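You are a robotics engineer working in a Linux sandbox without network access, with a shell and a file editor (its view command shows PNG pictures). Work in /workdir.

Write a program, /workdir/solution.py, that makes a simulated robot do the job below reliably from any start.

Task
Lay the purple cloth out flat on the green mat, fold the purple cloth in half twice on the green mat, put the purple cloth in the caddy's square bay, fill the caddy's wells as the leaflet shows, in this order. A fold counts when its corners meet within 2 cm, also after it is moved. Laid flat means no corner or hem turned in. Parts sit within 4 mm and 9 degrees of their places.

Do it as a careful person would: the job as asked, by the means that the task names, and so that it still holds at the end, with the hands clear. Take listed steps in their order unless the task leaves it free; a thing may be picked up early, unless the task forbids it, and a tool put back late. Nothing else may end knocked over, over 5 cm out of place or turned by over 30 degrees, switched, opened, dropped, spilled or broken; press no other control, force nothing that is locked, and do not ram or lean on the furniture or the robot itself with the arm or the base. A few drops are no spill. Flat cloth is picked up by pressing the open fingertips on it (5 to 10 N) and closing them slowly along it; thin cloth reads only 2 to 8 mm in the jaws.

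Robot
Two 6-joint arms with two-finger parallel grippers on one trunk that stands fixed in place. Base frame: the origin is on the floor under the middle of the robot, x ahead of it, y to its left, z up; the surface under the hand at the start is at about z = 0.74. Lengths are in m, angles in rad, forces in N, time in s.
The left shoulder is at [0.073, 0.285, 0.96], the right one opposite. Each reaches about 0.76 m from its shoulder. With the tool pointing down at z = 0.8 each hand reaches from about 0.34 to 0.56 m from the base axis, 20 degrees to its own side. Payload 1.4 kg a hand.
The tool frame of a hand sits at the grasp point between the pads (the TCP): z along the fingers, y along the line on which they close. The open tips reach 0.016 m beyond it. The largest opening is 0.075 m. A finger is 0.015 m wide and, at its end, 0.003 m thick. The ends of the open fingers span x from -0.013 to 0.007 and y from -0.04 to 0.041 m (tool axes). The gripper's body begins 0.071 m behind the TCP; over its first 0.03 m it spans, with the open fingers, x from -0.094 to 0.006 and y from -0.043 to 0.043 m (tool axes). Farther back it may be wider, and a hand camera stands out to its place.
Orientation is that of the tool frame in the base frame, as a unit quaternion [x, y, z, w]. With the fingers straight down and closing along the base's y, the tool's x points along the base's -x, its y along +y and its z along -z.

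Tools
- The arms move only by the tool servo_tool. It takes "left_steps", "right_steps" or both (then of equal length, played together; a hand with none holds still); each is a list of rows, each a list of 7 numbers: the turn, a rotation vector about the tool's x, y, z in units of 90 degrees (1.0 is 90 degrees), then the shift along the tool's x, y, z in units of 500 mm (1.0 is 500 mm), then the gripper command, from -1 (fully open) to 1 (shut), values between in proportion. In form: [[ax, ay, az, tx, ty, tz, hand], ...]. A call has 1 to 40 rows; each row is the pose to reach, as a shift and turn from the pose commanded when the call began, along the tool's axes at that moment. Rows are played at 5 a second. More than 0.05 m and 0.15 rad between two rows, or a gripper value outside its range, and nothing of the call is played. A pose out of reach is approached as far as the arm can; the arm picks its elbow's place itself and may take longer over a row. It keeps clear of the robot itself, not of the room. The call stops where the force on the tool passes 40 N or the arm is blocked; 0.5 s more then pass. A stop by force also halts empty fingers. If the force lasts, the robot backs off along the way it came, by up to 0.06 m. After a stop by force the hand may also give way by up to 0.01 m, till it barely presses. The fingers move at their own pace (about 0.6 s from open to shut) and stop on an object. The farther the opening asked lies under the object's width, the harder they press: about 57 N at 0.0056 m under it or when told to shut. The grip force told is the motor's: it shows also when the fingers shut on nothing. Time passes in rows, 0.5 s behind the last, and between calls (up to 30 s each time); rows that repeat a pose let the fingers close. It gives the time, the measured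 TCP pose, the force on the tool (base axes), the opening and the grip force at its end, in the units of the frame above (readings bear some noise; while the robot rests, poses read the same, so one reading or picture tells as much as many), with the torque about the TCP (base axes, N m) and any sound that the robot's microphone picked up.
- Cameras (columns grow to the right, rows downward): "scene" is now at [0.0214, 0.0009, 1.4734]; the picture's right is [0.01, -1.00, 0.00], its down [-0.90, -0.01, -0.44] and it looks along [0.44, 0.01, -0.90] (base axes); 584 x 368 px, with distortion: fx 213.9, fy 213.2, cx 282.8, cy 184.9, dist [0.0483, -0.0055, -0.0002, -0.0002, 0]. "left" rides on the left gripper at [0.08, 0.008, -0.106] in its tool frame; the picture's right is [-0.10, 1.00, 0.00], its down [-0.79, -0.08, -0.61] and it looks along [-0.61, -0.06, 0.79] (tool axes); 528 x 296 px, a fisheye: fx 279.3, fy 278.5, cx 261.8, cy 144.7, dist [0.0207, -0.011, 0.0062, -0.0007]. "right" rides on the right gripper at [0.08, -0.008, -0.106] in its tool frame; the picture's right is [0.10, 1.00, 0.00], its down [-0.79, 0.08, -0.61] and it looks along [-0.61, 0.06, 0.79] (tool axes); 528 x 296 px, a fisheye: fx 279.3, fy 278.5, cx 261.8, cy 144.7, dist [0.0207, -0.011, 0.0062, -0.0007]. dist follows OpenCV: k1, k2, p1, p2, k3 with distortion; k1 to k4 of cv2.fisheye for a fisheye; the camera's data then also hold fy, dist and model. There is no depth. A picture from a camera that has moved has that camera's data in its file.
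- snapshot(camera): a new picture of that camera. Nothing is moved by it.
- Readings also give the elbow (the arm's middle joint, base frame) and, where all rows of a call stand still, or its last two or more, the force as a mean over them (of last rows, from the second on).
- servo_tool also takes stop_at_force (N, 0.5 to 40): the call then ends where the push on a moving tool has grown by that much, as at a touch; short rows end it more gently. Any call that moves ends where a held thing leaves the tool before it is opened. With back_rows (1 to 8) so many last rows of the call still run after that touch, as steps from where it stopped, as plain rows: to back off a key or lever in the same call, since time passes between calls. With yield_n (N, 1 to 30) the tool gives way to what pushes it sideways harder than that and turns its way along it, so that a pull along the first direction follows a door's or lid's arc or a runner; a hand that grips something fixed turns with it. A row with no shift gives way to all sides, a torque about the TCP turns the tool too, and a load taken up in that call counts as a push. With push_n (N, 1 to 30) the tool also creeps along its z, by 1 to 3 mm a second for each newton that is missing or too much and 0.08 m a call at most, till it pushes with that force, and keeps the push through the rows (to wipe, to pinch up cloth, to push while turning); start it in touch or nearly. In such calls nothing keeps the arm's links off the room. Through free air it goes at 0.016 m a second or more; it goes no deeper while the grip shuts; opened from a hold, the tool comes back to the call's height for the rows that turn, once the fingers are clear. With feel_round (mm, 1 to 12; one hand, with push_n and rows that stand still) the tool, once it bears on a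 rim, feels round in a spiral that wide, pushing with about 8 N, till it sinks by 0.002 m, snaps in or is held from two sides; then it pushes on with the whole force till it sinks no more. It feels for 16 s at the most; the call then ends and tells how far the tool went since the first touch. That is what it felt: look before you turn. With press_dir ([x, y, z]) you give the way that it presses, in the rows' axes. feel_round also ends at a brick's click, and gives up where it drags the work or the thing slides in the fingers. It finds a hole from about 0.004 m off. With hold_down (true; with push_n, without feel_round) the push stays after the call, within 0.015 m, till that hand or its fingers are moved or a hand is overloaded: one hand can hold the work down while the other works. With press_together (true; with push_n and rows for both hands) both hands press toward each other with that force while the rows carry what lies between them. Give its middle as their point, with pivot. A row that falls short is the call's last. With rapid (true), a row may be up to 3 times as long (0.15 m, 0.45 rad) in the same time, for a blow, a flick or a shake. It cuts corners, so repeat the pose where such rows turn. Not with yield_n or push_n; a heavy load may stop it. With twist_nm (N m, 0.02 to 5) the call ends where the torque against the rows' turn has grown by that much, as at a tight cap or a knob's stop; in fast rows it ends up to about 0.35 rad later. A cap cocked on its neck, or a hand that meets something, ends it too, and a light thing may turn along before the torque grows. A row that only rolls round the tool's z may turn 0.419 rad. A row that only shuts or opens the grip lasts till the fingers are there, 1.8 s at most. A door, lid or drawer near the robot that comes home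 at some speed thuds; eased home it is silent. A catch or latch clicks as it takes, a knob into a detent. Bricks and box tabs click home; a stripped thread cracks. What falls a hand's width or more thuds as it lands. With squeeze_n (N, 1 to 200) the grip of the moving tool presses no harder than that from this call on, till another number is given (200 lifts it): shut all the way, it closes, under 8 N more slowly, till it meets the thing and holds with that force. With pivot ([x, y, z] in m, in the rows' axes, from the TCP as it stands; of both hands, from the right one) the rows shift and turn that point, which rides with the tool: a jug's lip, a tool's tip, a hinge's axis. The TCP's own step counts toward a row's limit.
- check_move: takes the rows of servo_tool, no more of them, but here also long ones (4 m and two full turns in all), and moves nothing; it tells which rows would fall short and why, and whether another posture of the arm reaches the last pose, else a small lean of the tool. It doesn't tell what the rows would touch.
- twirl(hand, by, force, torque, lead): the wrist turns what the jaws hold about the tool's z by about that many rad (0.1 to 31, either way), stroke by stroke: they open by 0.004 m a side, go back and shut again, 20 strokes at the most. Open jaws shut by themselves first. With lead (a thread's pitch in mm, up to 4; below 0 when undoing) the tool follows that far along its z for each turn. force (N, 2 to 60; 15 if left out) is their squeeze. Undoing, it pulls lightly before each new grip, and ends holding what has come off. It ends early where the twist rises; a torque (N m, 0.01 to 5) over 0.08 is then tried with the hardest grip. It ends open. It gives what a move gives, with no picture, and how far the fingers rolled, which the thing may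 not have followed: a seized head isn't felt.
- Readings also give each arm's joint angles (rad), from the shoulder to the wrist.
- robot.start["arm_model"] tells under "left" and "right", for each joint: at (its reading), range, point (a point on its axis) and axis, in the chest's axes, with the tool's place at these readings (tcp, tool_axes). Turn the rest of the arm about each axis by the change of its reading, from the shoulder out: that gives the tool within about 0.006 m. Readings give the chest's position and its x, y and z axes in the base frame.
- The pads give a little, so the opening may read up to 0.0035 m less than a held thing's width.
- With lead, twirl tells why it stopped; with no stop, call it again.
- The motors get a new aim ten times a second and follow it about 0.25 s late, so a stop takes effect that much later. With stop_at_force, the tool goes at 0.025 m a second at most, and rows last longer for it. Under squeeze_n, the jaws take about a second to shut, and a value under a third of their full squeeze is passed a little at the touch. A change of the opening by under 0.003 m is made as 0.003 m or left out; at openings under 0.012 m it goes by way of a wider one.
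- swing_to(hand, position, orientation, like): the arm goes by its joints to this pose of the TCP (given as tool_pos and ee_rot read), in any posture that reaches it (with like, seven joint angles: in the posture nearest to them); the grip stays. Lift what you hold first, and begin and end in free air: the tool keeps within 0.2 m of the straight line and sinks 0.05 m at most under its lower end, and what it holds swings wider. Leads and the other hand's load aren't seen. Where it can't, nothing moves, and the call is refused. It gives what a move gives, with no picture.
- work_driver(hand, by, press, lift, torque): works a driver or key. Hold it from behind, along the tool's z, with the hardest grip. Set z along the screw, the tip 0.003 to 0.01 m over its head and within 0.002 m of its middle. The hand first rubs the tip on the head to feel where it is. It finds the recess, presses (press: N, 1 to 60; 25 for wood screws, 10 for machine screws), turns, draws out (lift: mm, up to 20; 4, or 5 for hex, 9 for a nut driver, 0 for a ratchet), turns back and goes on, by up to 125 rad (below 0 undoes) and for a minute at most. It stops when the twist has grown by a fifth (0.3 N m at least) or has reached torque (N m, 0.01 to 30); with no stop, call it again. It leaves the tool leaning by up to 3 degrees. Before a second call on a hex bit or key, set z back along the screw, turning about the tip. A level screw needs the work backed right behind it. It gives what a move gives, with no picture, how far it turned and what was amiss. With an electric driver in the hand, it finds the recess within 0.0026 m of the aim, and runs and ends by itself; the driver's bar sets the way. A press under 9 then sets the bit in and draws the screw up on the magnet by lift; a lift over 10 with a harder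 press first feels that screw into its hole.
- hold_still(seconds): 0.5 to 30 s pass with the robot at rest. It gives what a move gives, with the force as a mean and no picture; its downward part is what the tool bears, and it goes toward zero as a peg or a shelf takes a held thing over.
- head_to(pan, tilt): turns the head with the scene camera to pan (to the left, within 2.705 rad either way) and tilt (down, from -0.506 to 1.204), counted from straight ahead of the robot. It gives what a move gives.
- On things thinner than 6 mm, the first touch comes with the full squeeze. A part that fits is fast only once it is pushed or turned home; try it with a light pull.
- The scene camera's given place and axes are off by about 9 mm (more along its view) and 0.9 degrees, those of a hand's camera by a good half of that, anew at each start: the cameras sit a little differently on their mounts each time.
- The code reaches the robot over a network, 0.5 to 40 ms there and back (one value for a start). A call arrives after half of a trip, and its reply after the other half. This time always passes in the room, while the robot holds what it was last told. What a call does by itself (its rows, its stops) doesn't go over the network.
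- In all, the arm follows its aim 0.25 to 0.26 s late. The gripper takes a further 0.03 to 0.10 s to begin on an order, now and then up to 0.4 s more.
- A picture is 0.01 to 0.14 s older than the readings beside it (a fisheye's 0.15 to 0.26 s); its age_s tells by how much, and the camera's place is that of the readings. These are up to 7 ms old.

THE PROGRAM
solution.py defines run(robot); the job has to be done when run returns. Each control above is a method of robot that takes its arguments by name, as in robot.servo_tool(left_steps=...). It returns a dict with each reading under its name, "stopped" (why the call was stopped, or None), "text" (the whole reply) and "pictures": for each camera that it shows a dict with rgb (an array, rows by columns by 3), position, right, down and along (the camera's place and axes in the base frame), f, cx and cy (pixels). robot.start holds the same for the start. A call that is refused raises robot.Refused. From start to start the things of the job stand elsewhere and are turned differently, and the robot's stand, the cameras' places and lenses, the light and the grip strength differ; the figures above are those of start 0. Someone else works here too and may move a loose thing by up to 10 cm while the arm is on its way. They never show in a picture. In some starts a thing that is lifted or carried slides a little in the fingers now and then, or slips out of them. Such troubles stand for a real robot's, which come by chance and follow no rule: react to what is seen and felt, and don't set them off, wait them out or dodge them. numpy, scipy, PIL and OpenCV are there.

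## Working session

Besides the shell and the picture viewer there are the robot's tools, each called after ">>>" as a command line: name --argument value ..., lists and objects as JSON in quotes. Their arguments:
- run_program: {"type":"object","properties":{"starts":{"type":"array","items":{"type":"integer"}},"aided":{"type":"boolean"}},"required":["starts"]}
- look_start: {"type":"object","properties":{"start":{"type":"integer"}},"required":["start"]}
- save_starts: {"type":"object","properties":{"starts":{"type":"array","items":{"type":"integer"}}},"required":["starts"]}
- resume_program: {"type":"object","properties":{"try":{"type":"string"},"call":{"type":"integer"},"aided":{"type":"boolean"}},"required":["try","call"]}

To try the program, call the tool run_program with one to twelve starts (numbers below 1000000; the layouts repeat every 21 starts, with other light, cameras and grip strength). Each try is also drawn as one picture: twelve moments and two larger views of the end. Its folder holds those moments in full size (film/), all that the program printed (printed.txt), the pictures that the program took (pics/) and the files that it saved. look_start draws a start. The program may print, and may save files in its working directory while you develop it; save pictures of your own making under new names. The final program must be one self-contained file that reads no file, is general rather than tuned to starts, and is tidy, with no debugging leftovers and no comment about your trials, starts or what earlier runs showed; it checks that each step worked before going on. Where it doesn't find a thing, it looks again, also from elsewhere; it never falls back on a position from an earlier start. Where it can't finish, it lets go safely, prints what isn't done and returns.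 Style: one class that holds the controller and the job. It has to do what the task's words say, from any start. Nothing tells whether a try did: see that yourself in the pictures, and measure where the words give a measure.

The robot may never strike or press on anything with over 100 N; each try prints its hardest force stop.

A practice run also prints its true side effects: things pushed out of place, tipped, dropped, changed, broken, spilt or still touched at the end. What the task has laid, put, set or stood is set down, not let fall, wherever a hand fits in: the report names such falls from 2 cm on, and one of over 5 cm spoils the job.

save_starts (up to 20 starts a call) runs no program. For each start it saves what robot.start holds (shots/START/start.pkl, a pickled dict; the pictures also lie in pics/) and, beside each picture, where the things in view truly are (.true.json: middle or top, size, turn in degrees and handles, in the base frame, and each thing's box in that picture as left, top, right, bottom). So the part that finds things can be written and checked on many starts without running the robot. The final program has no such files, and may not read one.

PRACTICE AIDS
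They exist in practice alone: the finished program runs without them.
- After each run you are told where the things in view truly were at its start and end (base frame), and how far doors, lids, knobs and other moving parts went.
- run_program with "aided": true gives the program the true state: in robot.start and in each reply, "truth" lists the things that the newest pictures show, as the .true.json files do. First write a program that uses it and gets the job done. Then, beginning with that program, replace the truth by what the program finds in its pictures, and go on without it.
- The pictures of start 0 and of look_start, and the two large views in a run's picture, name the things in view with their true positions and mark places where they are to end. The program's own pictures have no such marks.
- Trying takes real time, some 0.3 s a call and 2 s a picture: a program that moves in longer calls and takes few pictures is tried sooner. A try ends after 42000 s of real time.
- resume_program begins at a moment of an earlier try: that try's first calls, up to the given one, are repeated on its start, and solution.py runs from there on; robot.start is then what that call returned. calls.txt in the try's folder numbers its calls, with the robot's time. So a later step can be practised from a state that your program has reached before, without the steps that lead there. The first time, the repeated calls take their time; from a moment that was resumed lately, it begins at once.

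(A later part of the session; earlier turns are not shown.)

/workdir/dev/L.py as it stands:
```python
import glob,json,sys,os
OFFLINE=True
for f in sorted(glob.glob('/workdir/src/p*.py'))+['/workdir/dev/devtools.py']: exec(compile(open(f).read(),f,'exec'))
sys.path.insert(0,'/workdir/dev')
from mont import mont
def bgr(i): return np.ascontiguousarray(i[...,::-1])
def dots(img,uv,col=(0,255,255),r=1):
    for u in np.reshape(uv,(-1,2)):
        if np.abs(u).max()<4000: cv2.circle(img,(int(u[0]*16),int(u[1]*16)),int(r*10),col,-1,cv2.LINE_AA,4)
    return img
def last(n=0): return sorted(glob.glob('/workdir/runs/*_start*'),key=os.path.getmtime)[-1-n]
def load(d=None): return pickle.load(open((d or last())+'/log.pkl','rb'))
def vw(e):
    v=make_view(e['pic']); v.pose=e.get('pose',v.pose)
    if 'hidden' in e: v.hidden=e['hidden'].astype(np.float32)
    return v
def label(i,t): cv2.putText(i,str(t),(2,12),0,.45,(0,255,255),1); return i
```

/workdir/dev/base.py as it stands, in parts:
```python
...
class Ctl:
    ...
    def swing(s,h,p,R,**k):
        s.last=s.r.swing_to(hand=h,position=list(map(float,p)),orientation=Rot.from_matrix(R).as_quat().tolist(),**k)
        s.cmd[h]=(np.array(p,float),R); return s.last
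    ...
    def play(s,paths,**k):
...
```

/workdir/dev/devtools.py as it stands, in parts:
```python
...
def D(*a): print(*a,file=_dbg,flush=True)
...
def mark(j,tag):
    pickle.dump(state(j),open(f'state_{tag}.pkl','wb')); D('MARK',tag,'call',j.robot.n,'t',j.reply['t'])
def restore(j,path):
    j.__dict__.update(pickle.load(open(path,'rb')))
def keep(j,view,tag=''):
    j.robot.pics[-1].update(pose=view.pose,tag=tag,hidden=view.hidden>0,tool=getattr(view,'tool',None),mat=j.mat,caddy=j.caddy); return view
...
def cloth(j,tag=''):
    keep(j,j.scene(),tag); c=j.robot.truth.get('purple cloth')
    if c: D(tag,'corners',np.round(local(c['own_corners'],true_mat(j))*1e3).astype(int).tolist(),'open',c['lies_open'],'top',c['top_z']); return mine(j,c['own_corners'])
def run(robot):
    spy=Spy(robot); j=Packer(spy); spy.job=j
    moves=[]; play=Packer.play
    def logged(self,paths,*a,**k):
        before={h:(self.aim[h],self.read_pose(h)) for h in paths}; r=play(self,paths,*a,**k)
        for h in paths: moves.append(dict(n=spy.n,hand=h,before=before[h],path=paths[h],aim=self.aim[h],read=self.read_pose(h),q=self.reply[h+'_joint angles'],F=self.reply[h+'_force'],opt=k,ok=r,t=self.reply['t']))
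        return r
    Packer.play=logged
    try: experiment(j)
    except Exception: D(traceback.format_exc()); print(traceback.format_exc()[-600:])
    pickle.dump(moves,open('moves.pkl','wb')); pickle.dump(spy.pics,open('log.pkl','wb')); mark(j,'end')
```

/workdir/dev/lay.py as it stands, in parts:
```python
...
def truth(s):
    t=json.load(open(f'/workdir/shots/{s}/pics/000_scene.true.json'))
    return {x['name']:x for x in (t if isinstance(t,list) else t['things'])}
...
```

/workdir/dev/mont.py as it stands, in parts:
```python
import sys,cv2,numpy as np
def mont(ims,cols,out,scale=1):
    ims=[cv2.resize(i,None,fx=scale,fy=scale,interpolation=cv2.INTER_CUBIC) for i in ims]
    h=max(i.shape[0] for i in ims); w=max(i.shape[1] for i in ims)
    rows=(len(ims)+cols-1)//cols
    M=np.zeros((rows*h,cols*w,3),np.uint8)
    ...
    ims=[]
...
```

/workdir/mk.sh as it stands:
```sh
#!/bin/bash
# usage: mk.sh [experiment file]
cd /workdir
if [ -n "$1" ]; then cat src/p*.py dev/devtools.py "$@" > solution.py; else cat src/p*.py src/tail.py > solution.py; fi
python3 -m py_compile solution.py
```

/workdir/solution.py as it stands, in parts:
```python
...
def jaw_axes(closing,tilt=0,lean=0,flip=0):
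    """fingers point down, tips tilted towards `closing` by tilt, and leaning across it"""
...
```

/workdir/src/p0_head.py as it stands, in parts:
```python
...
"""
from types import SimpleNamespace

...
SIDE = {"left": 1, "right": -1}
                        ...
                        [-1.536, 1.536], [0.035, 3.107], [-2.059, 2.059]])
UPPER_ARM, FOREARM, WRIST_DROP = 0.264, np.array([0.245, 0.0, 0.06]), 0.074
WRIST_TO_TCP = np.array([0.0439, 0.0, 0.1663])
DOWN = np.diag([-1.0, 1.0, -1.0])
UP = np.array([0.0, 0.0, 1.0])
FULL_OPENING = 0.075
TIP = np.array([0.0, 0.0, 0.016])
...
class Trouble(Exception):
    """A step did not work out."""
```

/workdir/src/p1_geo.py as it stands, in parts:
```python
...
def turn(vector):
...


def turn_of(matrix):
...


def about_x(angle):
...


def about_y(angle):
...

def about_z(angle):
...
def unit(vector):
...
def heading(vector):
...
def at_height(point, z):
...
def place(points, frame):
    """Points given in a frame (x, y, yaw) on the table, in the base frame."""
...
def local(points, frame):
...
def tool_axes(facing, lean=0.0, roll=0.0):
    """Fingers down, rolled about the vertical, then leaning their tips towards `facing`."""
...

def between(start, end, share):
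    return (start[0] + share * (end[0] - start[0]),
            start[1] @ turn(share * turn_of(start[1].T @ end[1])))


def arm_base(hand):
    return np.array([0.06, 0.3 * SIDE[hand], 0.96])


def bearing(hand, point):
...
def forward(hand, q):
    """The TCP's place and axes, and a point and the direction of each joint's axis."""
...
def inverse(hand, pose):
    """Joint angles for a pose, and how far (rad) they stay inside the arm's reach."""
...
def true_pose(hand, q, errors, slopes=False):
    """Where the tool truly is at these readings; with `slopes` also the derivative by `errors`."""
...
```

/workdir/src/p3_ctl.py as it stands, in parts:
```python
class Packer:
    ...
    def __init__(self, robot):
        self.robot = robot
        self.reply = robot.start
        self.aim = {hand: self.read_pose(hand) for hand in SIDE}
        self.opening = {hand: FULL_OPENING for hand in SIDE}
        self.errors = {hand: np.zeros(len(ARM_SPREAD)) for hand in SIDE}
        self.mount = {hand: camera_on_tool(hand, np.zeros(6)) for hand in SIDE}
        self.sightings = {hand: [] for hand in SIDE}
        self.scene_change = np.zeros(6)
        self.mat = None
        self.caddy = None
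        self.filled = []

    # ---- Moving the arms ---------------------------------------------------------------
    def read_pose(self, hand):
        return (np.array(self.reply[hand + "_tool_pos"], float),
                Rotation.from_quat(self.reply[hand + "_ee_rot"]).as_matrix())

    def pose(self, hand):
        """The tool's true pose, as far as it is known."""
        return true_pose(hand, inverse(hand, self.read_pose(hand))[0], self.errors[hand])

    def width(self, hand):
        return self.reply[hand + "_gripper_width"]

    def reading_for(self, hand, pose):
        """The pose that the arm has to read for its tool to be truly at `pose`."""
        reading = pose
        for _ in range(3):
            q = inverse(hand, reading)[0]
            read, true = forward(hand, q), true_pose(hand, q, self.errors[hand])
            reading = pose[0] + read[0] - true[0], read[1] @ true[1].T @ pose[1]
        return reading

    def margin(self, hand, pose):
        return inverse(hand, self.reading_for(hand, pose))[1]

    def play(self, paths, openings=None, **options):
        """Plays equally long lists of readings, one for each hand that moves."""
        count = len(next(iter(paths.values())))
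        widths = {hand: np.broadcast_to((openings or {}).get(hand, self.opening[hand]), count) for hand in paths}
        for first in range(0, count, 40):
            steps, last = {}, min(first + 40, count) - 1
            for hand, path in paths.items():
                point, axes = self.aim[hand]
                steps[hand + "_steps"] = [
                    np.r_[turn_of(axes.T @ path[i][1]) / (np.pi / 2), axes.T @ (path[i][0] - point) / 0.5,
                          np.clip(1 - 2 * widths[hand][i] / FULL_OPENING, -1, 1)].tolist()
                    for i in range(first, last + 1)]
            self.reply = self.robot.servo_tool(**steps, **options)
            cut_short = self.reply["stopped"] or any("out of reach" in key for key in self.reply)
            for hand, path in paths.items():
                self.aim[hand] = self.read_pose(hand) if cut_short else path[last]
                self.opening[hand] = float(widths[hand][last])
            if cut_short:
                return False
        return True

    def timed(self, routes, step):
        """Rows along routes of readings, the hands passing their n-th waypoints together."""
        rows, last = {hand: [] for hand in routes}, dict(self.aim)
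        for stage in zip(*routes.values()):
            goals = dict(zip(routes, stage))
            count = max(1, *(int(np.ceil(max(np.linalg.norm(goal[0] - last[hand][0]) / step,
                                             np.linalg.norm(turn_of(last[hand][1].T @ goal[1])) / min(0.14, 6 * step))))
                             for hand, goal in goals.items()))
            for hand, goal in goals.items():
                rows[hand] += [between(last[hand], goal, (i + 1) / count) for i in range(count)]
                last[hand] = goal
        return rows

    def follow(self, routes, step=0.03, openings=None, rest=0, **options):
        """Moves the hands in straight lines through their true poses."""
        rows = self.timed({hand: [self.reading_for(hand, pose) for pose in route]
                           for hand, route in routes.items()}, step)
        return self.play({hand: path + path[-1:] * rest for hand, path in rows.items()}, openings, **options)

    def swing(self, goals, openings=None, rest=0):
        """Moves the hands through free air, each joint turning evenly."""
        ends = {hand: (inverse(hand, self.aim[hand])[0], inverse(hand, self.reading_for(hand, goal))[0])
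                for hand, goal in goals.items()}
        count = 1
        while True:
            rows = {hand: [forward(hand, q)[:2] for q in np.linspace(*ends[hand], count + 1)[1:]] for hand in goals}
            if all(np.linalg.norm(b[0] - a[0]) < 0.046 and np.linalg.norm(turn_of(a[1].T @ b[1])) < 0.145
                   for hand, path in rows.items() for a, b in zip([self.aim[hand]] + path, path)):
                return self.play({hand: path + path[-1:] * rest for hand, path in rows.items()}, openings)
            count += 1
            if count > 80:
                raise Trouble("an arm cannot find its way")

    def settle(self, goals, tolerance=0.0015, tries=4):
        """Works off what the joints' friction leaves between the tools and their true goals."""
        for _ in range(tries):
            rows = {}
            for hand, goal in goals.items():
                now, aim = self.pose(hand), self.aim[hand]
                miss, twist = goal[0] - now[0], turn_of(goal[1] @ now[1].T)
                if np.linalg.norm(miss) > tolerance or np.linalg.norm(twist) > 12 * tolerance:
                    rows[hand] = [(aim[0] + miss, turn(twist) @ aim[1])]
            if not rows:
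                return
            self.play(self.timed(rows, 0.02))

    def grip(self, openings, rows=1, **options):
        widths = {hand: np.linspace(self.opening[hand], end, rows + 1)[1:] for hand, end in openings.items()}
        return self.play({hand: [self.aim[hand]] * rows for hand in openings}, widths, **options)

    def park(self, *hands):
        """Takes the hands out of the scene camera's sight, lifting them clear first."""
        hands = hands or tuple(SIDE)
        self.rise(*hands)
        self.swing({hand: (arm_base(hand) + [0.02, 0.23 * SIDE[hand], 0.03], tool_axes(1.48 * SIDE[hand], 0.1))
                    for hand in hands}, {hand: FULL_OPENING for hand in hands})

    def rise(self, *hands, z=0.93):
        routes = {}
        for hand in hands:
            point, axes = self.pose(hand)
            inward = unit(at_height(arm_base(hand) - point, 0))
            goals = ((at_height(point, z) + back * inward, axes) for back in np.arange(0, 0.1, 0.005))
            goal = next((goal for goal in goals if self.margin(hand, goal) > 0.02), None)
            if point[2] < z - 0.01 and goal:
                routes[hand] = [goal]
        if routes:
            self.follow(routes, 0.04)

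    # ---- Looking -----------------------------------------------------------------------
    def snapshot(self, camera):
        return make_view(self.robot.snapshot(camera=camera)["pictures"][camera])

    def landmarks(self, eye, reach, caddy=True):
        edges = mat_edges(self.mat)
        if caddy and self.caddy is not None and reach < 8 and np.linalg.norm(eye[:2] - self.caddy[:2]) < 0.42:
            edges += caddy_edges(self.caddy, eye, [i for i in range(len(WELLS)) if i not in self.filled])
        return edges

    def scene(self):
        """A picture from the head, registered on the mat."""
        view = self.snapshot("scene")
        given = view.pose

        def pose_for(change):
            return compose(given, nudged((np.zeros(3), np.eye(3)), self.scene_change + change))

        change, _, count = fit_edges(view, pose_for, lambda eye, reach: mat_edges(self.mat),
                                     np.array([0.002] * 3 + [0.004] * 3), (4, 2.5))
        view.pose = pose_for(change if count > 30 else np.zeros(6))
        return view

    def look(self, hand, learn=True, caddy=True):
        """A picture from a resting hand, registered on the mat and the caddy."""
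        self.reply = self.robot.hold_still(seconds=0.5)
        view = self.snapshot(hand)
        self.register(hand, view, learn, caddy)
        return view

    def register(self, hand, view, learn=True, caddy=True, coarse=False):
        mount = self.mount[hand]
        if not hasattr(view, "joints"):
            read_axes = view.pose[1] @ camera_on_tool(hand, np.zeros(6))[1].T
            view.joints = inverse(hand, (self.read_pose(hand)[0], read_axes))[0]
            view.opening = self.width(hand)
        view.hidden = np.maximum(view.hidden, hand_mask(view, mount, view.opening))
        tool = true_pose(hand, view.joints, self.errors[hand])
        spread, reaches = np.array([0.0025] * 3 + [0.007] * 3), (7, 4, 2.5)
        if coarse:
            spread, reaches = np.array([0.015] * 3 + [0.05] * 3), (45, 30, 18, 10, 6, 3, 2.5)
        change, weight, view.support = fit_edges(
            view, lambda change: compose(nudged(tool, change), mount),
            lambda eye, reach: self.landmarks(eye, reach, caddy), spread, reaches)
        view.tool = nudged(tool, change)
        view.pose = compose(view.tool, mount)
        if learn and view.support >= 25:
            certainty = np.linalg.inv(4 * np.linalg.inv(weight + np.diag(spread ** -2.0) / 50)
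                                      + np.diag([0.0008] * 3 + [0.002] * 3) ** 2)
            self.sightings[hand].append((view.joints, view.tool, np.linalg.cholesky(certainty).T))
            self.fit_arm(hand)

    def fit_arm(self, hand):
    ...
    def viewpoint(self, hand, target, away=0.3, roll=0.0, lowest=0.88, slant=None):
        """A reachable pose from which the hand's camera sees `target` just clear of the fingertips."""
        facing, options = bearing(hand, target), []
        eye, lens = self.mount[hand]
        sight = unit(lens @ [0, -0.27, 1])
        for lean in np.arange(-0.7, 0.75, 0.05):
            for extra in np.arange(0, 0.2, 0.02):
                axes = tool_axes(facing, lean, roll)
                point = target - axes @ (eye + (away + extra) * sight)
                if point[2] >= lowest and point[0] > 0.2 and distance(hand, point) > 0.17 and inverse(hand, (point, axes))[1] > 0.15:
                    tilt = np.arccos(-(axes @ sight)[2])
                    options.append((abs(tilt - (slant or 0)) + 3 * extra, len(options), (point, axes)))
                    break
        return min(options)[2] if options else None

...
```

View /workdir/view/a.png

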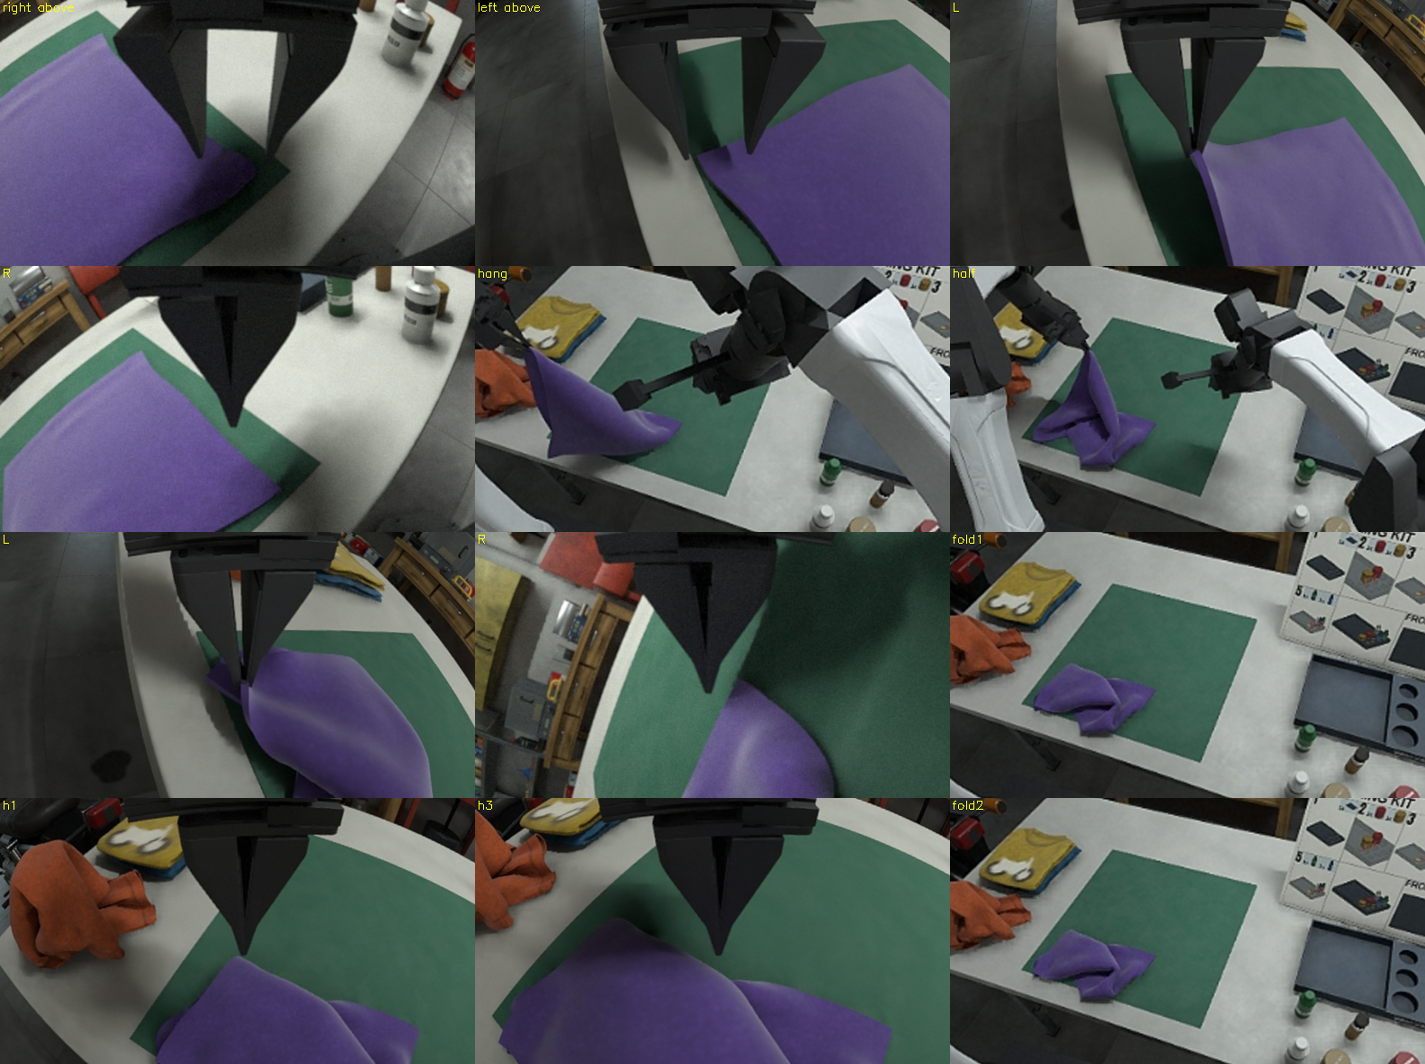

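```bash
cd /workdir; cat > dev/e11.py <<'E'
def experiment(j):
    j.swing({'left':(np.array([.36,.35,.9]),tool_axes(0.1)),'right':(np.array([.62,-.3,.92]),tool_axes(0,.5))},rest=3) if False else None
    j.park()
    j.swing({'left':(np.array([.2,.55,.95]),tool_axes(1.)),'right':(np.array([.1,-.85,.92]),tool_axes(-1.5,.5))},rest=3)
    q0={h:inverse(h,j.aim[h])[0] for h in SIDE}
    seq=[30,34,38,42,30,20,10,5,0,-5,-10,-15,-20,-22,-24,-26,0,5,10,15,20,-25,25,-15,15,100,100,0,0]
    for s in seq:
        sg=np.array([1,1,-1,1,1,1])
        j.play({h:[forward(h,q0[h]+s*1e-3*sg)[:2]] for h in SIDE}) if abs(s)<99 and not (s==0 and prev==100) else j.play(j.timed({h:[forward(h,q0[h]+s*1e-3*sg)[:2]] for h in SIDE},.02))
        prev=s
        D('%4d'%s,' | '.join(' '.join('%4d'%x for x in np.round((inverse(h,j.read_pose(h))[0]-q0[h])*1e3*sg)) for h in SIDE))
E
./mk.sh dev/cl.py dev/e11.py
```

```text
(no output)
```

>>> run_program --starts '[10,19]'

```text
start 10: the program ran to its end; ended at 28 s after 31 calls; force stops 0; side effects: none; picture: runs/015_start10/film.png
truly, at the start (base frame, m): purple cloth middle [0.482, 0.069, 0.749], its own corners [[0.571, 0.008, 0.762], [0.306, 0.12, 0.766], [0.362, 0.109, 0.748], [0.652, 0.096, 0.743]], 43% lying open; green mat top [0.548, 0.356, 0.741], turned -93.0 degrees; caddy's square bay top [0.554, -0.123, 0.745], turned -93.0 degrees; wax tin middle [0.314, -0.125, 0.76], turned -27.0 degrees; chrome paste tin middle [0.35, -0.248, 0.76], turned -39.0 degrees; alloy polish bottle middle [0.312, -0.05, 0.782], turned 32.0 degrees; touch-up paint bottle middle [0.354, -0.328, 0.77], turned 153.0 degrees; visor spray bottle middle [0.404, -0.327, 0.785], turned -62.0 degrees; saddle soap bottle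 middle [0.417, -0.05, 0.78], turned 150.0 degrees; spoke brush middle [0.394, -0.154, 0.777], turned 117.0 degrees; caddy middle [0.551, -0.184, 0.755], turned -93.0 degrees; polishing kit leaflet middle [0.779, -0.16, 0.873], turned -96.0 degrees
truly, at the end (base frame, m): purple cloth middle [0.482, 0.069, 0.749], its own corners [[0.571, 0.008, 0.762], [0.306, 0.12, 0.766], [0.362, 0.109, 0.748], [0.652, 0.096, 0.743]], 43% lying open; green mat top [0.548, 0.356, 0.741], turned -93.0 degrees; caddy's square bay top [0.554, -0.123, 0.745], turned -93.0 degrees; wax tin middle [0.314, -0.125, 0.76], turned -27.0 degrees; chrome paste tin middle [0.35, -0.248, 0.76], turned -39.0 degrees; alloy polish bottle middle [0.312, -0.05, 0.782], turned 32.0 degrees; touch-up paint bottle middle [0.354, -0.328, 0.77], turned 153.0 degrees; visor spray bottle middle [0.404, -0.327, 0.785], turned -62.0 degrees; saddle soap bottle middle [0.417, -0.05, 0.78], turned 150.0 degrees; spoke brush middle [0.394, -0.154, 0.777], turned 117.0 degrees; orange t-shirt middle [0.423, 0.751, 0.778], its own corners (two of the hem, then the upper outer ends) [[0.349, 0.754, 0.741], [0.421, 0.764, 0.741], [0.472, 0.653, 0.741], [0.377, 0.836, 0.741]], the middle of its top edge [0.501, 0.737, 0.747], 19% lying open

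start 19: the program ran to its end; ended at 29 s after 31 calls; force stops 0; side effects: none; picture: runs/015_start19/film.png
truly, at the start (base frame, m): purple cloth middle [0.477, 0.059, 0.749], its own corners [[0.584, 0.065, 0.762], [0.306, -0.009, 0.766], [0.357, 0.016, 0.748], [0.594, 0.184, 0.743]], 43% lying open; green mat top [0.352, 0.326, 0.741], turned -55.0 degrees; caddy's square bay top [0.651, -0.049, 0.745], turned -55.0 degrees; wax tin middle [0.549, -0.165, 0.76], turned -64.0 degrees; chrome paste tin middle [0.569, -0.356, 0.76], turned 127.0 degrees; alloy polish bottle middle [0.506, -0.255, 0.782], turned -2.0 degrees; touch-up paint bottle middle [0.423, -0.13, 0.77], turned 67.0 degrees; visor spray bottle middle [0.578, -0.227, 0.785], turned 84.0 degrees; saddle soap bottle middle [0.474, -0.201, 0.78], turned 53.0 degrees; spoke brush middle [0.474, -0.079, 0.777], turned 132.0 degrees
truly, at the end (base frame, m): purple cloth middle [0.477, 0.059, 0.749], its own corners [[0.584, 0.065, 0.762], [0.306, -0.009, 0.766], [0.357, 0.016, 0.748], [0.594, 0.184, 0.743]], 43% lying open; green mat top [0.352, 0.326, 0.741], turned -55.0 degrees; caddy's square bay top [0.651, -0.049, 0.745], turned -55.0 degrees; wax tin middle [0.549, -0.165, 0.76], turned -64.0 degrees; chrome paste tin middle [0.569, -0.356, 0.76], turned 127.0 degrees; alloy polish bottle middle [0.506, -0.255, 0.782], turned -2.0 degrees; touch-up paint bottle middle [0.423, -0.13, 0.77], turned 67.0 degrees; visor spray bottle middle [0.578, -0.227, 0.785], turned 84.0 degrees; saddle soap bottle middle [0.474, -0.201, 0.78], turned 53.0 degrees; spoke brush middle [0.474, -0.079, 0.777], turned 132.0 degrees; folded yellow t-shirt middle [0.196, 0.702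, 0.771], turned -54.0 degrees; folded blue t-shirt middle [0.209, 0.702, 0.75], turned -56.0 degrees; orange t-shirt middle [0.011, 0.561, 0.778], its own corners (two of the hem, then the upper outer ends) [[-0.048, 0.518, 0.741], [0.002, 0.57, 0.741], [0.11, 0.514, 0.741], [-0.077, 0.6, 0.741]], the middle of its top edge [0.082, 0.598, 0.747], 19% lying open
```

```bash
cd /workdir; paste -d'#' runs/015_start10/dbg.txt runs/015_start19/dbg.txt
```

```text
  30   26   20   11   17   27   28 |   26   10   12   17   24   25#  30   26   19   12   18   23   24 |   23   20   32   34   23   19
  34   28   19   14   18   27   27 |   29   14   15   19   22   26#  34   31   23   16   23   29   26 |   28   21   35   34   26   21
  38   34   29   23   27   32   34 |   33   22   23   25   25   35#  38   34   22   16   23   29   29 |   34   29   44   45   32   27
  42   38   30   23   29   34   38 |   38   22   22   26   34   37#  42   37   36   31   35   34   38 |   37   27   40   41   32   30
  30   32   28   25   30   31   32 |   34   23   28   30   32   36#  30   33   35   30   30   30   30 |   32   27   40   35   28   30
  20   26   29   25   27   23   25 |   26   25   34   32   27   25#  20   25   33   26   21   26   24 |   28   28   34   28   29   26
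  10   15   25   19   17   13   17 |   14   22   20   17   18   17#  10   15   25   14   10   19   18 |   14   24   15   13   14   13
   5   11   19   15   11   14   13 |    9   25   19   15   13    9#   5    8   19   10    7   12   10 |   12   23   10   10   15   10
   0    7   17   14   11    8   10 |    6   25   19   14   11    6#   0    4   13    7    4    6    6 |    6   15   -4   -6    7    5
  -5    2    8    4    1    3    6 |   -2   20    9    3    0    2#  -5    0    9    0   -5    5    6 |    3   18    0   -2    6    2
 -10   -4    6    0   -2   -2    2 |   -6   15    2   -2   -5   -5# -10   -6    7   -2   -5   -2   -7 |   -4    5  -15  -14   -2   -4
 -15   -9   -4   -6   -9  -13  -12 |  -11   12    1   -1   -9   -9# -15   -9    0   -8  -11   -7  -10 |   -8    6  -12   -8   -5   -8
 -20  -13   -7  -14  -14  -14  -14 |  -16    4  -13  -13  -12  -15# -20  -14   -5  -16  -18  -10  -10 |  -13    8   -8   -6  -11  -14
 -22  -14  -11  -16  -17  -15  -16 |  -17    9   -4   -6  -12  -16# -22  -19   -6  -16  -18  -17  -13 |  -15    5  -13  -10  -12  -15
 -24  -21  -13  -17  -19  -21  -22 |  -18    8   -4   -6  -13  -17# -24  -19   -9  -17  -23  -19  -19 |  -20  -13  -33  -30  -19  -21
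 -26  -21  -11  -16  -18  -20  -22 |  -21  -12  -35  -30  -18  -22# -26  -19   -9  -17  -23  -19  -19 |  -21  -13  -36  -32  -19  -22
   0   -8   -8  -12   -7   -7   -6 |   -8  -14  -16   -6   -5   -3#   0   -7   -7  -16   -9   -7   -8 |   -7  -11  -25  -17   -3   -7
   5   -3   -4   -9   -6   -6   -1 |    1  -13  -16   -6   -5    1#   5    0   -4  -10   -3   -5   -2 |   -1  -10   -7   -3   -4   -5
  10    4    5   -1    3    1    3 |    7  -12  -14   -5    5    5#  10    5    4   -2    2    2    2 |    7    1   11   13    6    3
  15   13    6    3    7   11   12 |   10    2    6    8    6    6#  15    5    4   -2    2    2    2 |   11    0   11   13    9    6
  20   14    6    3    7   11   13 |   12    7   12   14    6   12#  20   17   12    7   10   14   14 |   17    6   19   22   16   12
 -25  -17  -11  -18  -23  -17  -18 |  -21   -6  -34  -23  -20  -26# -25  -19   -7  -18  -23  -18  -19 |  -18   -1   -9   -9  -20  -22
  25   19   11    6   14   18   18 |   17   -7   -8    5   14   15#  25   19   15   10   16   18   18 |   21    9   26   23   22   19
 -15  -12    5   -2   -9  -11  -10 |  -14   -3  -10   -7  -13  -11# -15  -10   -4  -16  -22   -8   -8 |   -7   -5  -29  -23   -4   -5
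  15    8    7   -1    3   11   12 |    5    0   -3    4    8    7#  15    8    3    0    7    6    7 |    8   -4  -14    0   12   10
 100   94   89   84   89   91   93 |   93   88   96   90   91   91# 100   92   87   81   87   88   91 |   97   89   98   97   94   93
 100   94   89   84   89   91   93 |   93   87   96   90   91   91# 100   92   87   81   87   88   91 |   97   89   98   96   94   93
   0    5    8    1   -4    7    6 |    3   17    6   10    8    6#   0    4   10    6    0    8   10 |    4   19   18   15    8    9
   0    5    9    2   -2    8    7 |    3   17    6    9   12    9#   0    4   10    6    0    8   10 |    3   20   18   14    7    8
MARK end call 31 t 28.0#MARK end call 31 t 29.2
```

```bash
cd /workdir/dev; python3 - <<'E'
from L import *
for m in pickle.load(open('/workdir/runs/015_start19/moves.pkl','rb'))[4:]:
    if m['hand']!='left': continue
    h=m['hand']; qa=inverse(h,m['aim'])[0]; qr=inverse(h,m['read'])[0]; q=np.delete(m['q'],2)
    f=lambda x: ' '.join('%5.0f'%v for v in x*1e3)
    print(m['n'],f(qa-qr),'|',f(qa-q),'|',np.round((forward(h,q)[0]-m['read'][0])*1e3,1),np.round((m['aim'][0]-m['read'][0])*1e3,1),m['t'])
E
```

```text
3     4    11   -18    12     7     6 |     4    12   -17    13     8     8 | [0.2 0.2 0.2] [0.9 1.3 1.1] 7.1
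4     3    11   -18    11     5     8 |     3    11   -16    10     5     8 | [0.2 0.2 0.3] [1.3 1.5 1.2] 7.8
5     4    16   -22    15     9     9 |     5    15   -20    14     9    10 | [-0.1  0.5  0.2] [1.2 1.8 1. ] 8.6
6     5     6   -11     7     8     4 |     6     8   -14     9     7     6 | [-0.6  0.1 -0.1] [0.9 1.  1.1] 9.3
7    -3    -5    -0    -0     0    -0 |    -3    -4    -2     1     1     1 | [ 0.2 -0.2 -0.2] [-0.6  0.6  1.4] 10.0
8    -5   -13     6    -1    -6    -4 |    -4   -14     7    -2    -6    -4 | [ 0.   0.2 -0. ] [-1.  -0.6  2.2] 11.0
9    -5   -15     4    -0    -9    -8 |    -5   -15     6    -2   -11    -7 | [-0.   0.2  0.4] [-0.5 -0.7  3.1] 11.7
10    -3   -14     5    -2    -7    -5 |    -3   -15     6    -3    -7    -5 | [ 0.   0.1 -0. ] [-0.3 -0.5  2.6] 12.4
11    -4   -13     7    -4    -6    -6 |    -3   -15     8    -3    -7    -5 | [-0.1  0.6 -0.3] [-0.7 -0.5  2. ] 13.2
12    -5   -14     5    -0   -10   -11 |    -5   -13     6     1   -10   -10 | [0.3 0.5 0.4] [-0.8 -0.9  2.7] 13.9
13    -4   -17     8    -5    -8    -3 |    -4   -19    11    -4    -6    -3 | [0.7 0.7 0.1] [-0.5 -0.7  2.7] 14.6
14    -6   -15     7    -4    -8    -5 |    -6   -14     7    -4   -10    -6 | [-0.1  0.2  0.2] [-0.8 -0.3  2.3] 15.3
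15    -6   -15     4    -2   -10   -10 |    -6   -15     5    -2   -11    -9 | [-0.1  0.2 -0. ] [-0.7 -0.3  2.9] 16.1
16    -3   -16     6    -4    -5    -9 |    -2   -17     7    -4    -6    -8 | [-0.3  0.4 -0. ] [-0.6 -0.2  2.9] 16.8
17    -5   -15     7    -1    -5    -5 |    -4   -16     7    -1    -5    -4 | [-0.1  0.2 -0.2] [-1.3 -0.8  2.6] 17.5
18    -7   -17     9    -3    -7    -7 |    -6   -18     9    -3    -7    -6 | [-0.1  0.2 -0.2] [-1.6 -0.7  2.7] 18.3
19     7     7   -16     9     7     8 |     7     6   -17    11     7     7 | [ 0.1  0.  -0.6] [1.9 1.1 1.9] 19.0
20     5     9   -15     8    10     7 |     7    10   -15     9    10     9 | [-0.3  0.5  0.3] [1.2 1.7 1.2] 19.9
21     5     6   -12     8     8     8 |     5     6   -11     7     8     9 | [ 0.1 -0.1  0.2] [1.1 0.7 1.3] 20.6
22    10    11   -17    13    13    13 |    10    11   -16    14    13    15 | [0.3 0.3 0.1] [1.9 0.3 1.2] 21.4
23     3     8   -13    10     6     6 |     5     7   -12    10     8     6 | [-0.1  0.4 -0.1] [0.5 0.9 1. ] 22.1
24    -6   -18     7    -2    -7    -6 |    -5   -17     6    -2    -9    -5 | [-0.6 -0.  -0.1] [-1.3 -0.7  3.2] 22.9
25     6    10   -15     9     7     7 |     6     9   -14     8     8     8 | [0.1 0.2 0.1] [1.6 1.3 1. ] 23.9
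26    -5   -11    -1     7    -7    -7 |    -4   -12    -2     6    -6    -6 | [-0.3 -0.3 -0.3] [-1.1 -0.7  3.6] 24.7
27     7    12   -15     8     9     8 |     7    11   -13     7    10     8 | [0.4 0.1 0.2] [1.8 1.2 0.3] 25.4
28     8    13   -19    13    12     9 |     8    10   -16    12    11    10 | [ 0.2  0.5 -0.4] [1.7 1.1 0.9] 26.6
29     8    13   -19    13    12     9 |     8    10   -16    12    11    10 | [ 0.2  0.5 -0.4] [1.7 1.1 0.9] 27.4
30    -4   -10     6    -0    -8   -10 |    -5    -9     6     1    -7   -10 | [0.4 0.1 0.2] [-1.1 -1.   1.5] 28.5
31    -4   -10     6    -0    -8   -10 |    -5    -9     6     1    -7   -10 | [0.5 0.1 0.2] [-1.  -1.   1.5] 29.2
```

```bash
cd /workdir; python3 - <<'E'
s=open('src/p3_ctl.py').read()
a=s.index('    # ---- Moving the arms'); b=s.index('    # ---- Looking')
new='''    # ---- Moving the arms ---------------------------------------------------------------
    def read_pose(self, hand):
        return (np.array(self.reply[hand + "_tool_pos"], float),
                Rotation.from_quat(self.reply[hand + "_ee_rot"]).as_matrix())

    def joints(self, hand):
        return inverse(hand, self.read_pose(hand))[0]

    def pose(self, hand):
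        """The true place of the fingertips and the tool's true axes, as far as they are known."""
        point, axes = true_pose(hand, self.joints(hand), self.errors[hand])
        return point + axes @ TIP, axes

    def width(self, hand):
        return self.reply[hand + "_gripper_width"]

    def solve(self, hand, pose):
        """The joint readings at which the fingertips are truly at `pose`, and the reach left over."""
        goal = reading = pose[0] - pose[1] @ TIP, pose[1]
        for _ in range(3):
            q = inverse(hand, reading)[0]
            read, true = forward(hand, q), true_pose(hand, q, self.errors[hand])
            reading = goal[0] + read[0] - true[0], read[1] @ true[1].T @ goal[1]
        return inverse(hand, reading)

    def reach(self, hand, tip, axes, spare=0.08):
        """The pose with the fingertips at `tip` that the arm can take with the least change of `axes`."""
        q = self.solve(hand, (tip, axes))[0]
        read, true = forward(hand, q), true_pose(hand, q, self.errors[hand])
        across = about_z(bearing(hand, tip))[:, 1]
        for lean in sorted(np.arange(-1.2, 1.6, 0.02), key=abs):
            trial = turn(-lean * across) @ axes
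            for _ in range(2):
                q, margin = inverse(hand, (tip - trial @ TIP + read[0] - true[0], read[1] @ true[1].T @ trial))
                trial = trial @ about_z(SIDE[hand] * (q[5] - np.clip(q[5], -MOST_ROLL, MOST_ROLL)))
            if margin > spare - 0.05 and clear_of_robot((tip, trial)) and self.solve(hand, (tip, trial))[1] > spare:
                return tip, trial
        raise Trouble(f"the {hand} hand cannot reach {np.round(tip, 2).tolist()}")

    def play(self, commands, openings=None, **options):
        """Plays equally long lists of joint commands. Tells whether they ran to their end."""
        count = len(next(iter(commands.values())))
        table = {hand: np.c_[np.r_[[self.command[hand]], rows],
                             np.r_[self.opening[hand],
                                   np.broadcast_to((openings or {}).get(hand, self.opening[hand]), count)]]
                 for hand, rows in commands.items()}
        strides = np.zeros(count)
        for hand, rows in table.items():
            poses = [forward(hand, row)[:2] for row in rows]
            strides = np.maximum(strides, [stride(a, b, 0.047, 0.142) for a, b in zip(poses, poses[1:])])
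        times = np.concatenate([np.linspace(i, i + 1, int(size) + 2)[1:] for i, size in enumerate(strides)])
        for chunk in np.array_split(times, (len(times) + 39) // 40):
            steps = {}
            for hand, rows in table.items():
                point, axes, _ = forward(hand, self.command[hand])
                rows = np.array([np.interp(chunk, np.arange(count + 1), column) for column in rows.T]).T
                steps[hand + "_steps"] = [
                    np.r_[turn_of(axes.T @ pose[1]) / (np.pi / 2), axes.T @ (pose[0] - point) / 0.5,
                          np.clip(1 - 2 * row[6] / FULL_OPENING, -1, 1)].tolist()
                    for row, pose in ((row, forward(hand, row)) for row in rows)]
                self.command[hand], self.opening[hand] = rows[-1, :6], rows[-1, 6]
            self.reply = self.robot.servo_tool(**steps, **options)
            cut_short = self.reply["stopped"] or any("out of reach" in key for key in self.reply)
            if cut_short or "push_n" in options:
                self.command.update({hand: self.joints(hand) for hand in commands})
                self.adrift |= set(commands)
            if cut_short:
                return False
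        return True

    def drive(self, paths, openings=None, rest=0, **options):
        """Takes the joints along their paths, leading each by as much as its friction holds it back."""
        commands = {}
        for hand, path in paths.items():
            last = self.joints(hand)
            lead, commands[hand] = self.command[hand] - last, []
            for q in list(path) + [path[-1]] * rest:
                lead, last = np.clip(lead + 3 * (q - last), -JOINT_LAG, JOINT_LAG), q
                commands[hand].append(q + lead)
        return self.play(commands, openings, **options)

    def follow(self, routes, step=0.03, openings=None, rest=0, adapt=False, **options):
        """Moves the fingertips in straight lines, the hands passing their n-th poses together.

        With `adapt` the hands lean and roll away from the given axes where their reach calls for it.
        """
        paths, last = {hand: [] for hand in routes}, {hand: self.pose(hand) for hand in routes}
        for stage in zip(*routes.values()):
            goals = dict(zip(routes, stage))
            count = 1 + int(max(stride(last[hand], goals[hand], step, min(0.12, 6 * step)) for hand in goals))
            for hand, goal in goals.items():
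                poses = [between(last[hand], goal, (i + 1) / count) for i in range(count)]
                paths[hand] += [self.solve(hand, self.reach(hand, *pose) if adapt else pose)[0] for pose in poses]
            last = goals
        return self.drive(paths, openings, rest, **options)

    def swing(self, goals, openings=None, rest=0):
        """Moves the hands through free air, each joint turning evenly."""
        ends = {hand: (self.joints(hand), self.solve(hand, goal)[0]) for hand, goal in goals.items()}
        count = 1
        for hand in goals:
            poses = [forward(hand, q)[:2] for q in np.linspace(*ends[hand], 9)]
            count = max(count, 1 + int(8 * max(stride(a, b, 0.045, 0.135) for a, b in zip(poses, poses[1:]))))
        return self.drive({hand: np.linspace(*ends[hand], count + 1)[1:] for hand in goals}, openings, rest)

    def settle(self, goals, tolerance=0.0015, tries=3):
        """Works off what the joints' friction leaves between the fingertips and their goal points."""
        for _ in range(tries):
            commands = {}
            for hand, goal in goals.items():
                miss, (point, axes), q = goal - self.pose(hand)[0], self.read_pose(hand), self.joints(hand)
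                if np.linalg.norm(miss) > tolerance:
                    change = inverse(hand, (point + miss, axes))[0] - q
                    slack = np.maximum(JOINT_LAG - np.sign(change) * (self.command[hand] - q), 0)
                    commands[hand] = [self.command[hand] + change + 0.8 * slack * np.clip(change / 0.002, -1, 1)]
            if not commands or not self.play(commands):
                return

    def press(self, hands, force=7.0):
        """Lowers fingertips that are about to touch till they bear on what lies under them."""
        heights = {hand: np.inf for hand in hands}
        for _ in range(8):
            commands = {}
            for hand, before in heights.items():
                heights[hand], push = self.pose(hand)[0][2], self.reply[hand + "_force"][2]
                if push < force or (push < 2 * force and before - heights[hand] > 0.0012):
                    point, axes, _ = forward(hand, self.command[hand])
                    depth = np.clip(0.0015 * (force - push), 0.003, 0.008)
                    commands[hand] = [inverse(hand, (point - depth * UP, axes))[0]]
            if not commands or not self.play(commands):
                return

    def grip(self, openings, rows=1, **options):
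        widths = {hand: np.linspace(self.opening[hand], end, rows + 1)[1:] for hand, end in openings.items()}
        return self.play({hand: [self.command[hand]] * rows for hand in openings}, widths, **options)

    def rise(self, *hands, z=0.9):
        """Lifts the hands clear, and there pins down any command that a stop has left unknown."""
        poses = {hand: self.pose(hand) for hand in hands}
        routes = {hand: [(at_height(tip, z), axes)] for hand, (tip, axes) in poses.items() if tip[2] < z - 0.01}
        if routes:
            self.follow(routes, 0.03, adapt=True)
        for hand in sorted(self.adrift & set(hands)):
            q = self.joints(hand)
            with suppress(self.robot.Refused):
                self.reply = self.robot.swing_to(
                    hand=hand, position=list(self.reply[hand + "_tool_pos"]),
                    orientation=list(self.reply[hand + "_ee_rot"]), like=list(self.reply[hand + "_joint angles"]))
                self.command[hand] = q
                self.adrift.remove(hand)

    def park(self, *hands):
        """Takes the hands out of the scene camera's sight."""
        hands = hands or tuple(SIDE)
        self.rise(*hands)
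        self.swing({hand: (arm_base(hand) + [0.02, 0.23 * SIDE[hand], 0.015], tool_axes(1.48 * SIDE[hand], 0.1))
                    for hand in hands}, {hand: FULL_OPENING for hand in hands})

'''
s=s[:a]+new+s[b:]
s=s.replace("        self.aim = {hand: self.read_pose(hand) for hand in SIDE}\n","        self.command = {hand: self.joints(hand) for hand in SIDE}\n        self.adrift = set(SIDE)\n")
s=s.replace("options.append((abs(tilt - (slant or 0)) + 3 * extra, len(options), (point, axes)))","options.append((abs(tilt - (slant or 0)) + 3 * extra, len(options), (point + axes @ TIP, axes)))")
open('src/p3_ctl.py','w').write(s)
s=open('src/p0_head.py').read()
s=s.replace("from types","from contextlib import suppress\nfrom types")
s=s.replace("UPPER_ARM, FOREARM, W","JOINT_LAG = np.array([0.005, 0.016, 0.012, 0.007, 0.007, 0.006])\nMOST_ROLL = 1.92\nUPPER_ARM, FOREARM, W")
open('src/p0_head.py','w').write(s)
s=open('src/p1_geo.py').read()
s=s.replace('''def arm_base(hand):''','''def stride(start, end, length, angle):
    """How many steps of this length and this angle lie between two poses."""
    return max(np.linalg.norm(end[0] - start[0]) / length, np.linalg.norm(turn_of(start[1].T @ end[1])) / angle)


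def clear_of_robot(pose):
    """Whether the wrist, the camera and the fingertips keep off the robot's shoulder plate."""
    for offset, least in ((-WRIST_TO_TCP - TIP, 0.2), ([0.08, 0, -0.122], 0.15), (np.zeros(3), 0.17)):
        x, y, z = pose[0] + pose[1] @ offset
        if x < least and abs(y) < 0.5 and 0.8 < z < 1.02:
            return False
    return True


def arm_base(hand):''')
s=s.replace('''def between(''','''def jaw_axes(closing, tilt=0.0, lean=0.0, flipped=False):
    """Fingers down and closing along the heading `closing`, their tips tilted that way and leaning across it."""
    return about_z(closing - np.pi / 2) @ about_x(tilt) @ about_y(-lean) @ about_z(np.pi * flipped) @ DOWN


def between(''')
open('src/p1_geo.py','w').write(s)
s=open('dev/devtools.py').read()
a=s.index('    moves=[]'); b=s.index('    try: experiment')
s=s[:a]+s[b:]
s=s.replace("pickle.dump(moves,open('moves.pkl','wb')); ","")
s=s.replace("    j.__dict__.update(pickle.load(open(path,'rb')))\n","    j.adrift=set(); j.__dict__.update(pickle.load(open(path,'rb')))\n    if 'aim' in j.__dict__: j.command={h:inverse(h,p)[0] for h,p in j.__dict__.pop('aim').items()}\n")
open('dev/devtools.py','w').write(s)
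E
cat > dev/cl.py <<'E'
def M(j,x,y,z=.742): return place([x,y,z],j.mat)
def rep(j,h,tag=''):
    D(tag,h,'tip',np.round(local(j.pose(h)[0],j.mat)*1e3,1),'w %.4f'%j.width(h),'F',j.reply[h+'_force'],'ff',j.reply[h+'_finger_force'],'lag',np.round((j.command[h]-j.joints(h))*1e3).astype(int),'t',j.reply['t'])
def variant(): return eval(open('/workdir/dev/variant.txt').read())
def back(j,run,tag):
    restore(j,f'/workdir/runs/{run}/state_{tag}.pkl')
    for e in pickle.load(open(f'/workdir/runs/{run}/log.pkl','rb')): j.robot.truth.update({t['name']:t for t in e['truth'] or [] if 'cloth' not in t['name']})
def arc(a,b,hgt,n=12):
    return [a+(b-a)*(1-np.cos(t))/2+UP*hgt*np.sin(t) for t in np.linspace(0,np.pi,n+1)[1:]]
def pinch2(j,P,w=.035,n=4,look=True,force=7):
    j.swing({h:j.reach(h,t+.08*UP,R) for h,(t,R) in P.items()},{h:w for h in P})
    j.follow({h:[(t+.03*UP,R)] for h,(t,R) in P.items()})
    for h in P: v=j.look(h); keep(j,v,h+' above' if look else '')
    j.follow({h:[(t+.015*UP,R)] for h,(t,R) in P.items()},.01)
    for h in P: D('miss',h,(j.pose(h)[0]-P[h][0])*1e3)
    j.settle({h:t+.015*UP for h,(t,R) in P.items()},.002)
    for h in P: D('miss',h,(j.pose(h)[0]-P[h][0])*1e3)
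    j.follow({h:[p] for h,p in P.items()},.01); j.press(P,force)
    for h in P: rep(j,h,'down')
    j.grip({h:0 for h in P},n)
    for h in P: rep(j,h,'pinched')
E
cat > dev/e10.py <<'E'
def experiment(j):
    back(j,'013_start10','laid'); y=j.mat[2]
    A,B,C,Dd=cloth(j,'')
    ex,ey=about_z(y).T[:2]
    a=at_height(A+.013*ex+.013*ey,.742); b=at_height(B+.013*ex-.013*ey,.742)
    Ra,Rb=jaw_axes(y+.5),jaw_axes(y-.3,0,0,1)
    pinch2(j,{'right':j.reach('right',a,Ra),'left':j.reach('left',b,Rb)},w=.04,look=False)
    def both(x,z,t=.3,y0=-.05):
        G={'right':M(j,x,y0-.137,z),'left':M(j,x,y0+.137,z)}
        assert j.follow({'right':[(G['right'],jaw_axes(y+.5,t))],'left':[(G['left'],jaw_axes(y-.3,t,0,1))]},.02,adapt=True)
        for h in G: D('miss',h,(j.pose(h)[0]-G[h])*1e3)
    both(-.19,.8); keep(j,j.look('left'),'L'); keep(j,j.look('right'),'R')
    both(-.15,1.06); both(-.21,1.06); cloth(j,'hang'); mark(j,'hang')
    both(-.05,.90); A,B,C,Dd=cloth(j,'half'); mark(j,'half')
    G={'right':at_height(Dd+.015*ex+.012*ey,.755),'left':at_height(C+.015*ex-.012*ey,.755)}
    RR={'right':jaw_axes(y+.5,.4),'left':jaw_axes(y-.3,.4,0,1)}
    j.follow({h:[(G[h]+.06*ex+.07*UP,RR[h]),(G[h]+.02*UP,RR[h]),(G[h],RR[h])] for h in G},.02,adapt=True); j.settle(G,.003,2)
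    cloth(j,''); keep(j,j.look('left'),'L'); keep(j,j.look('right'),'R'); rep(j,'left'); rep(j,'right')
    j.grip({'left':.025,'right':.025},2)
    j.park(); A,B,C,Dd=cloth(j,'fold1'); mark(j,'fold1')
    h='left'; s=(B+C)/2; t=(A+Dd)/2; d=unit(at_height(t-s,0)); c=heading(d); o=.055*np.cross(UP,d)
    pinch2(j,{h:j.reach(h,at_height(s+o+.012*d,.742),jaw_axes(c+np.pi))},w=.045,look=False)
    R=j.pose(h)[1]; P=arc(at_height(s+o+.012*d,.745),at_height(t+o-.012*d,.765),.11)
    for i in range(4):
        j.follow({h:[(p,R) for p in P[3*i:3*i+3]]},.02,adapt=True); cloth(j,''); keep(j,j.look(h),'h%d'%i if i in (1,3) else '')
    j.grip({h:.03},3); j.park(h); cloth(j,'fold2')
E
./mk.sh dev/cl.py dev/e10.py
```

```text
(no output)
```

>>> resume_program --try "runs/013_start10" --call 86 --aided true

```text
start 10: the program ran to its end; ended at 208 s after 71 calls; force stops 0; side effects: none; picture: runs/016_start10/film.png
truly, at the start (base frame, m): purple cloth middle [0.482, 0.069, 0.749], its own corners [[0.571, 0.008, 0.762], [0.306, 0.12, 0.766], [0.362, 0.109, 0.748], [0.652, 0.096, 0.743]], 43% lying open; green mat top [0.548, 0.356, 0.741], turned -93.0 degrees; caddy's square bay top [0.554, -0.123, 0.745], turned -93.0 degrees; wax tin middle [0.314, -0.125, 0.76], turned -27.0 degrees; chrome paste tin middle [0.35, -0.248, 0.76], turned -39.0 degrees; alloy polish bottle middle [0.312, -0.05, 0.782], turned 32.0 degrees; touch-up paint bottle middle [0.354, -0.328, 0.77], turned 153.0 degrees; visor spray bottle middle [0.404, -0.327, 0.785], turned -62.0 degrees; saddle soap bottle middle [0.417, -0.05, 0.78], turned 150.0 degrees; spoke brush middle [0.394, -0.154, 0.777], turned 117.0 degrees; caddy middle [0.551, -0.184, 0.755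], turned -93.0 degrees; polishing kit leaflet middle [0.779, -0.16, 0.873], turned -96.0 degrees
truly, at the end (base frame, m): purple cloth middle [0.443, 0.22, 0.753], its own corners [[0.371, 0.175, 0.747], [0.368, 0.119, 0.747], [0.381, 0.132, 0.75], [0.381, 0.175, 0.744]], 32% lying open; green mat top [0.548, 0.356, 0.741], turned -93.0 degrees; caddy's square bay top [0.554, -0.123, 0.745], turned -93.0 degrees; wax tin middle [0.314, -0.125, 0.76], turned -27.0 degrees; chrome paste tin middle [0.35, -0.248, 0.76], turned -39.0 degrees; alloy polish bottle middle [0.312, -0.05, 0.782], turned 32.0 degrees; touch-up paint bottle middle [0.354, -0.328, 0.77], turned 153.0 degrees; visor spray bottle middle [0.404, -0.327, 0.785], turned -62.0 degrees; saddle soap bottle middle [0.417, -0.05, 0.78], turned 150.0 degrees; spoke brush middle [0.394, -0.154, 0.777], turned 117.0 degrees
```

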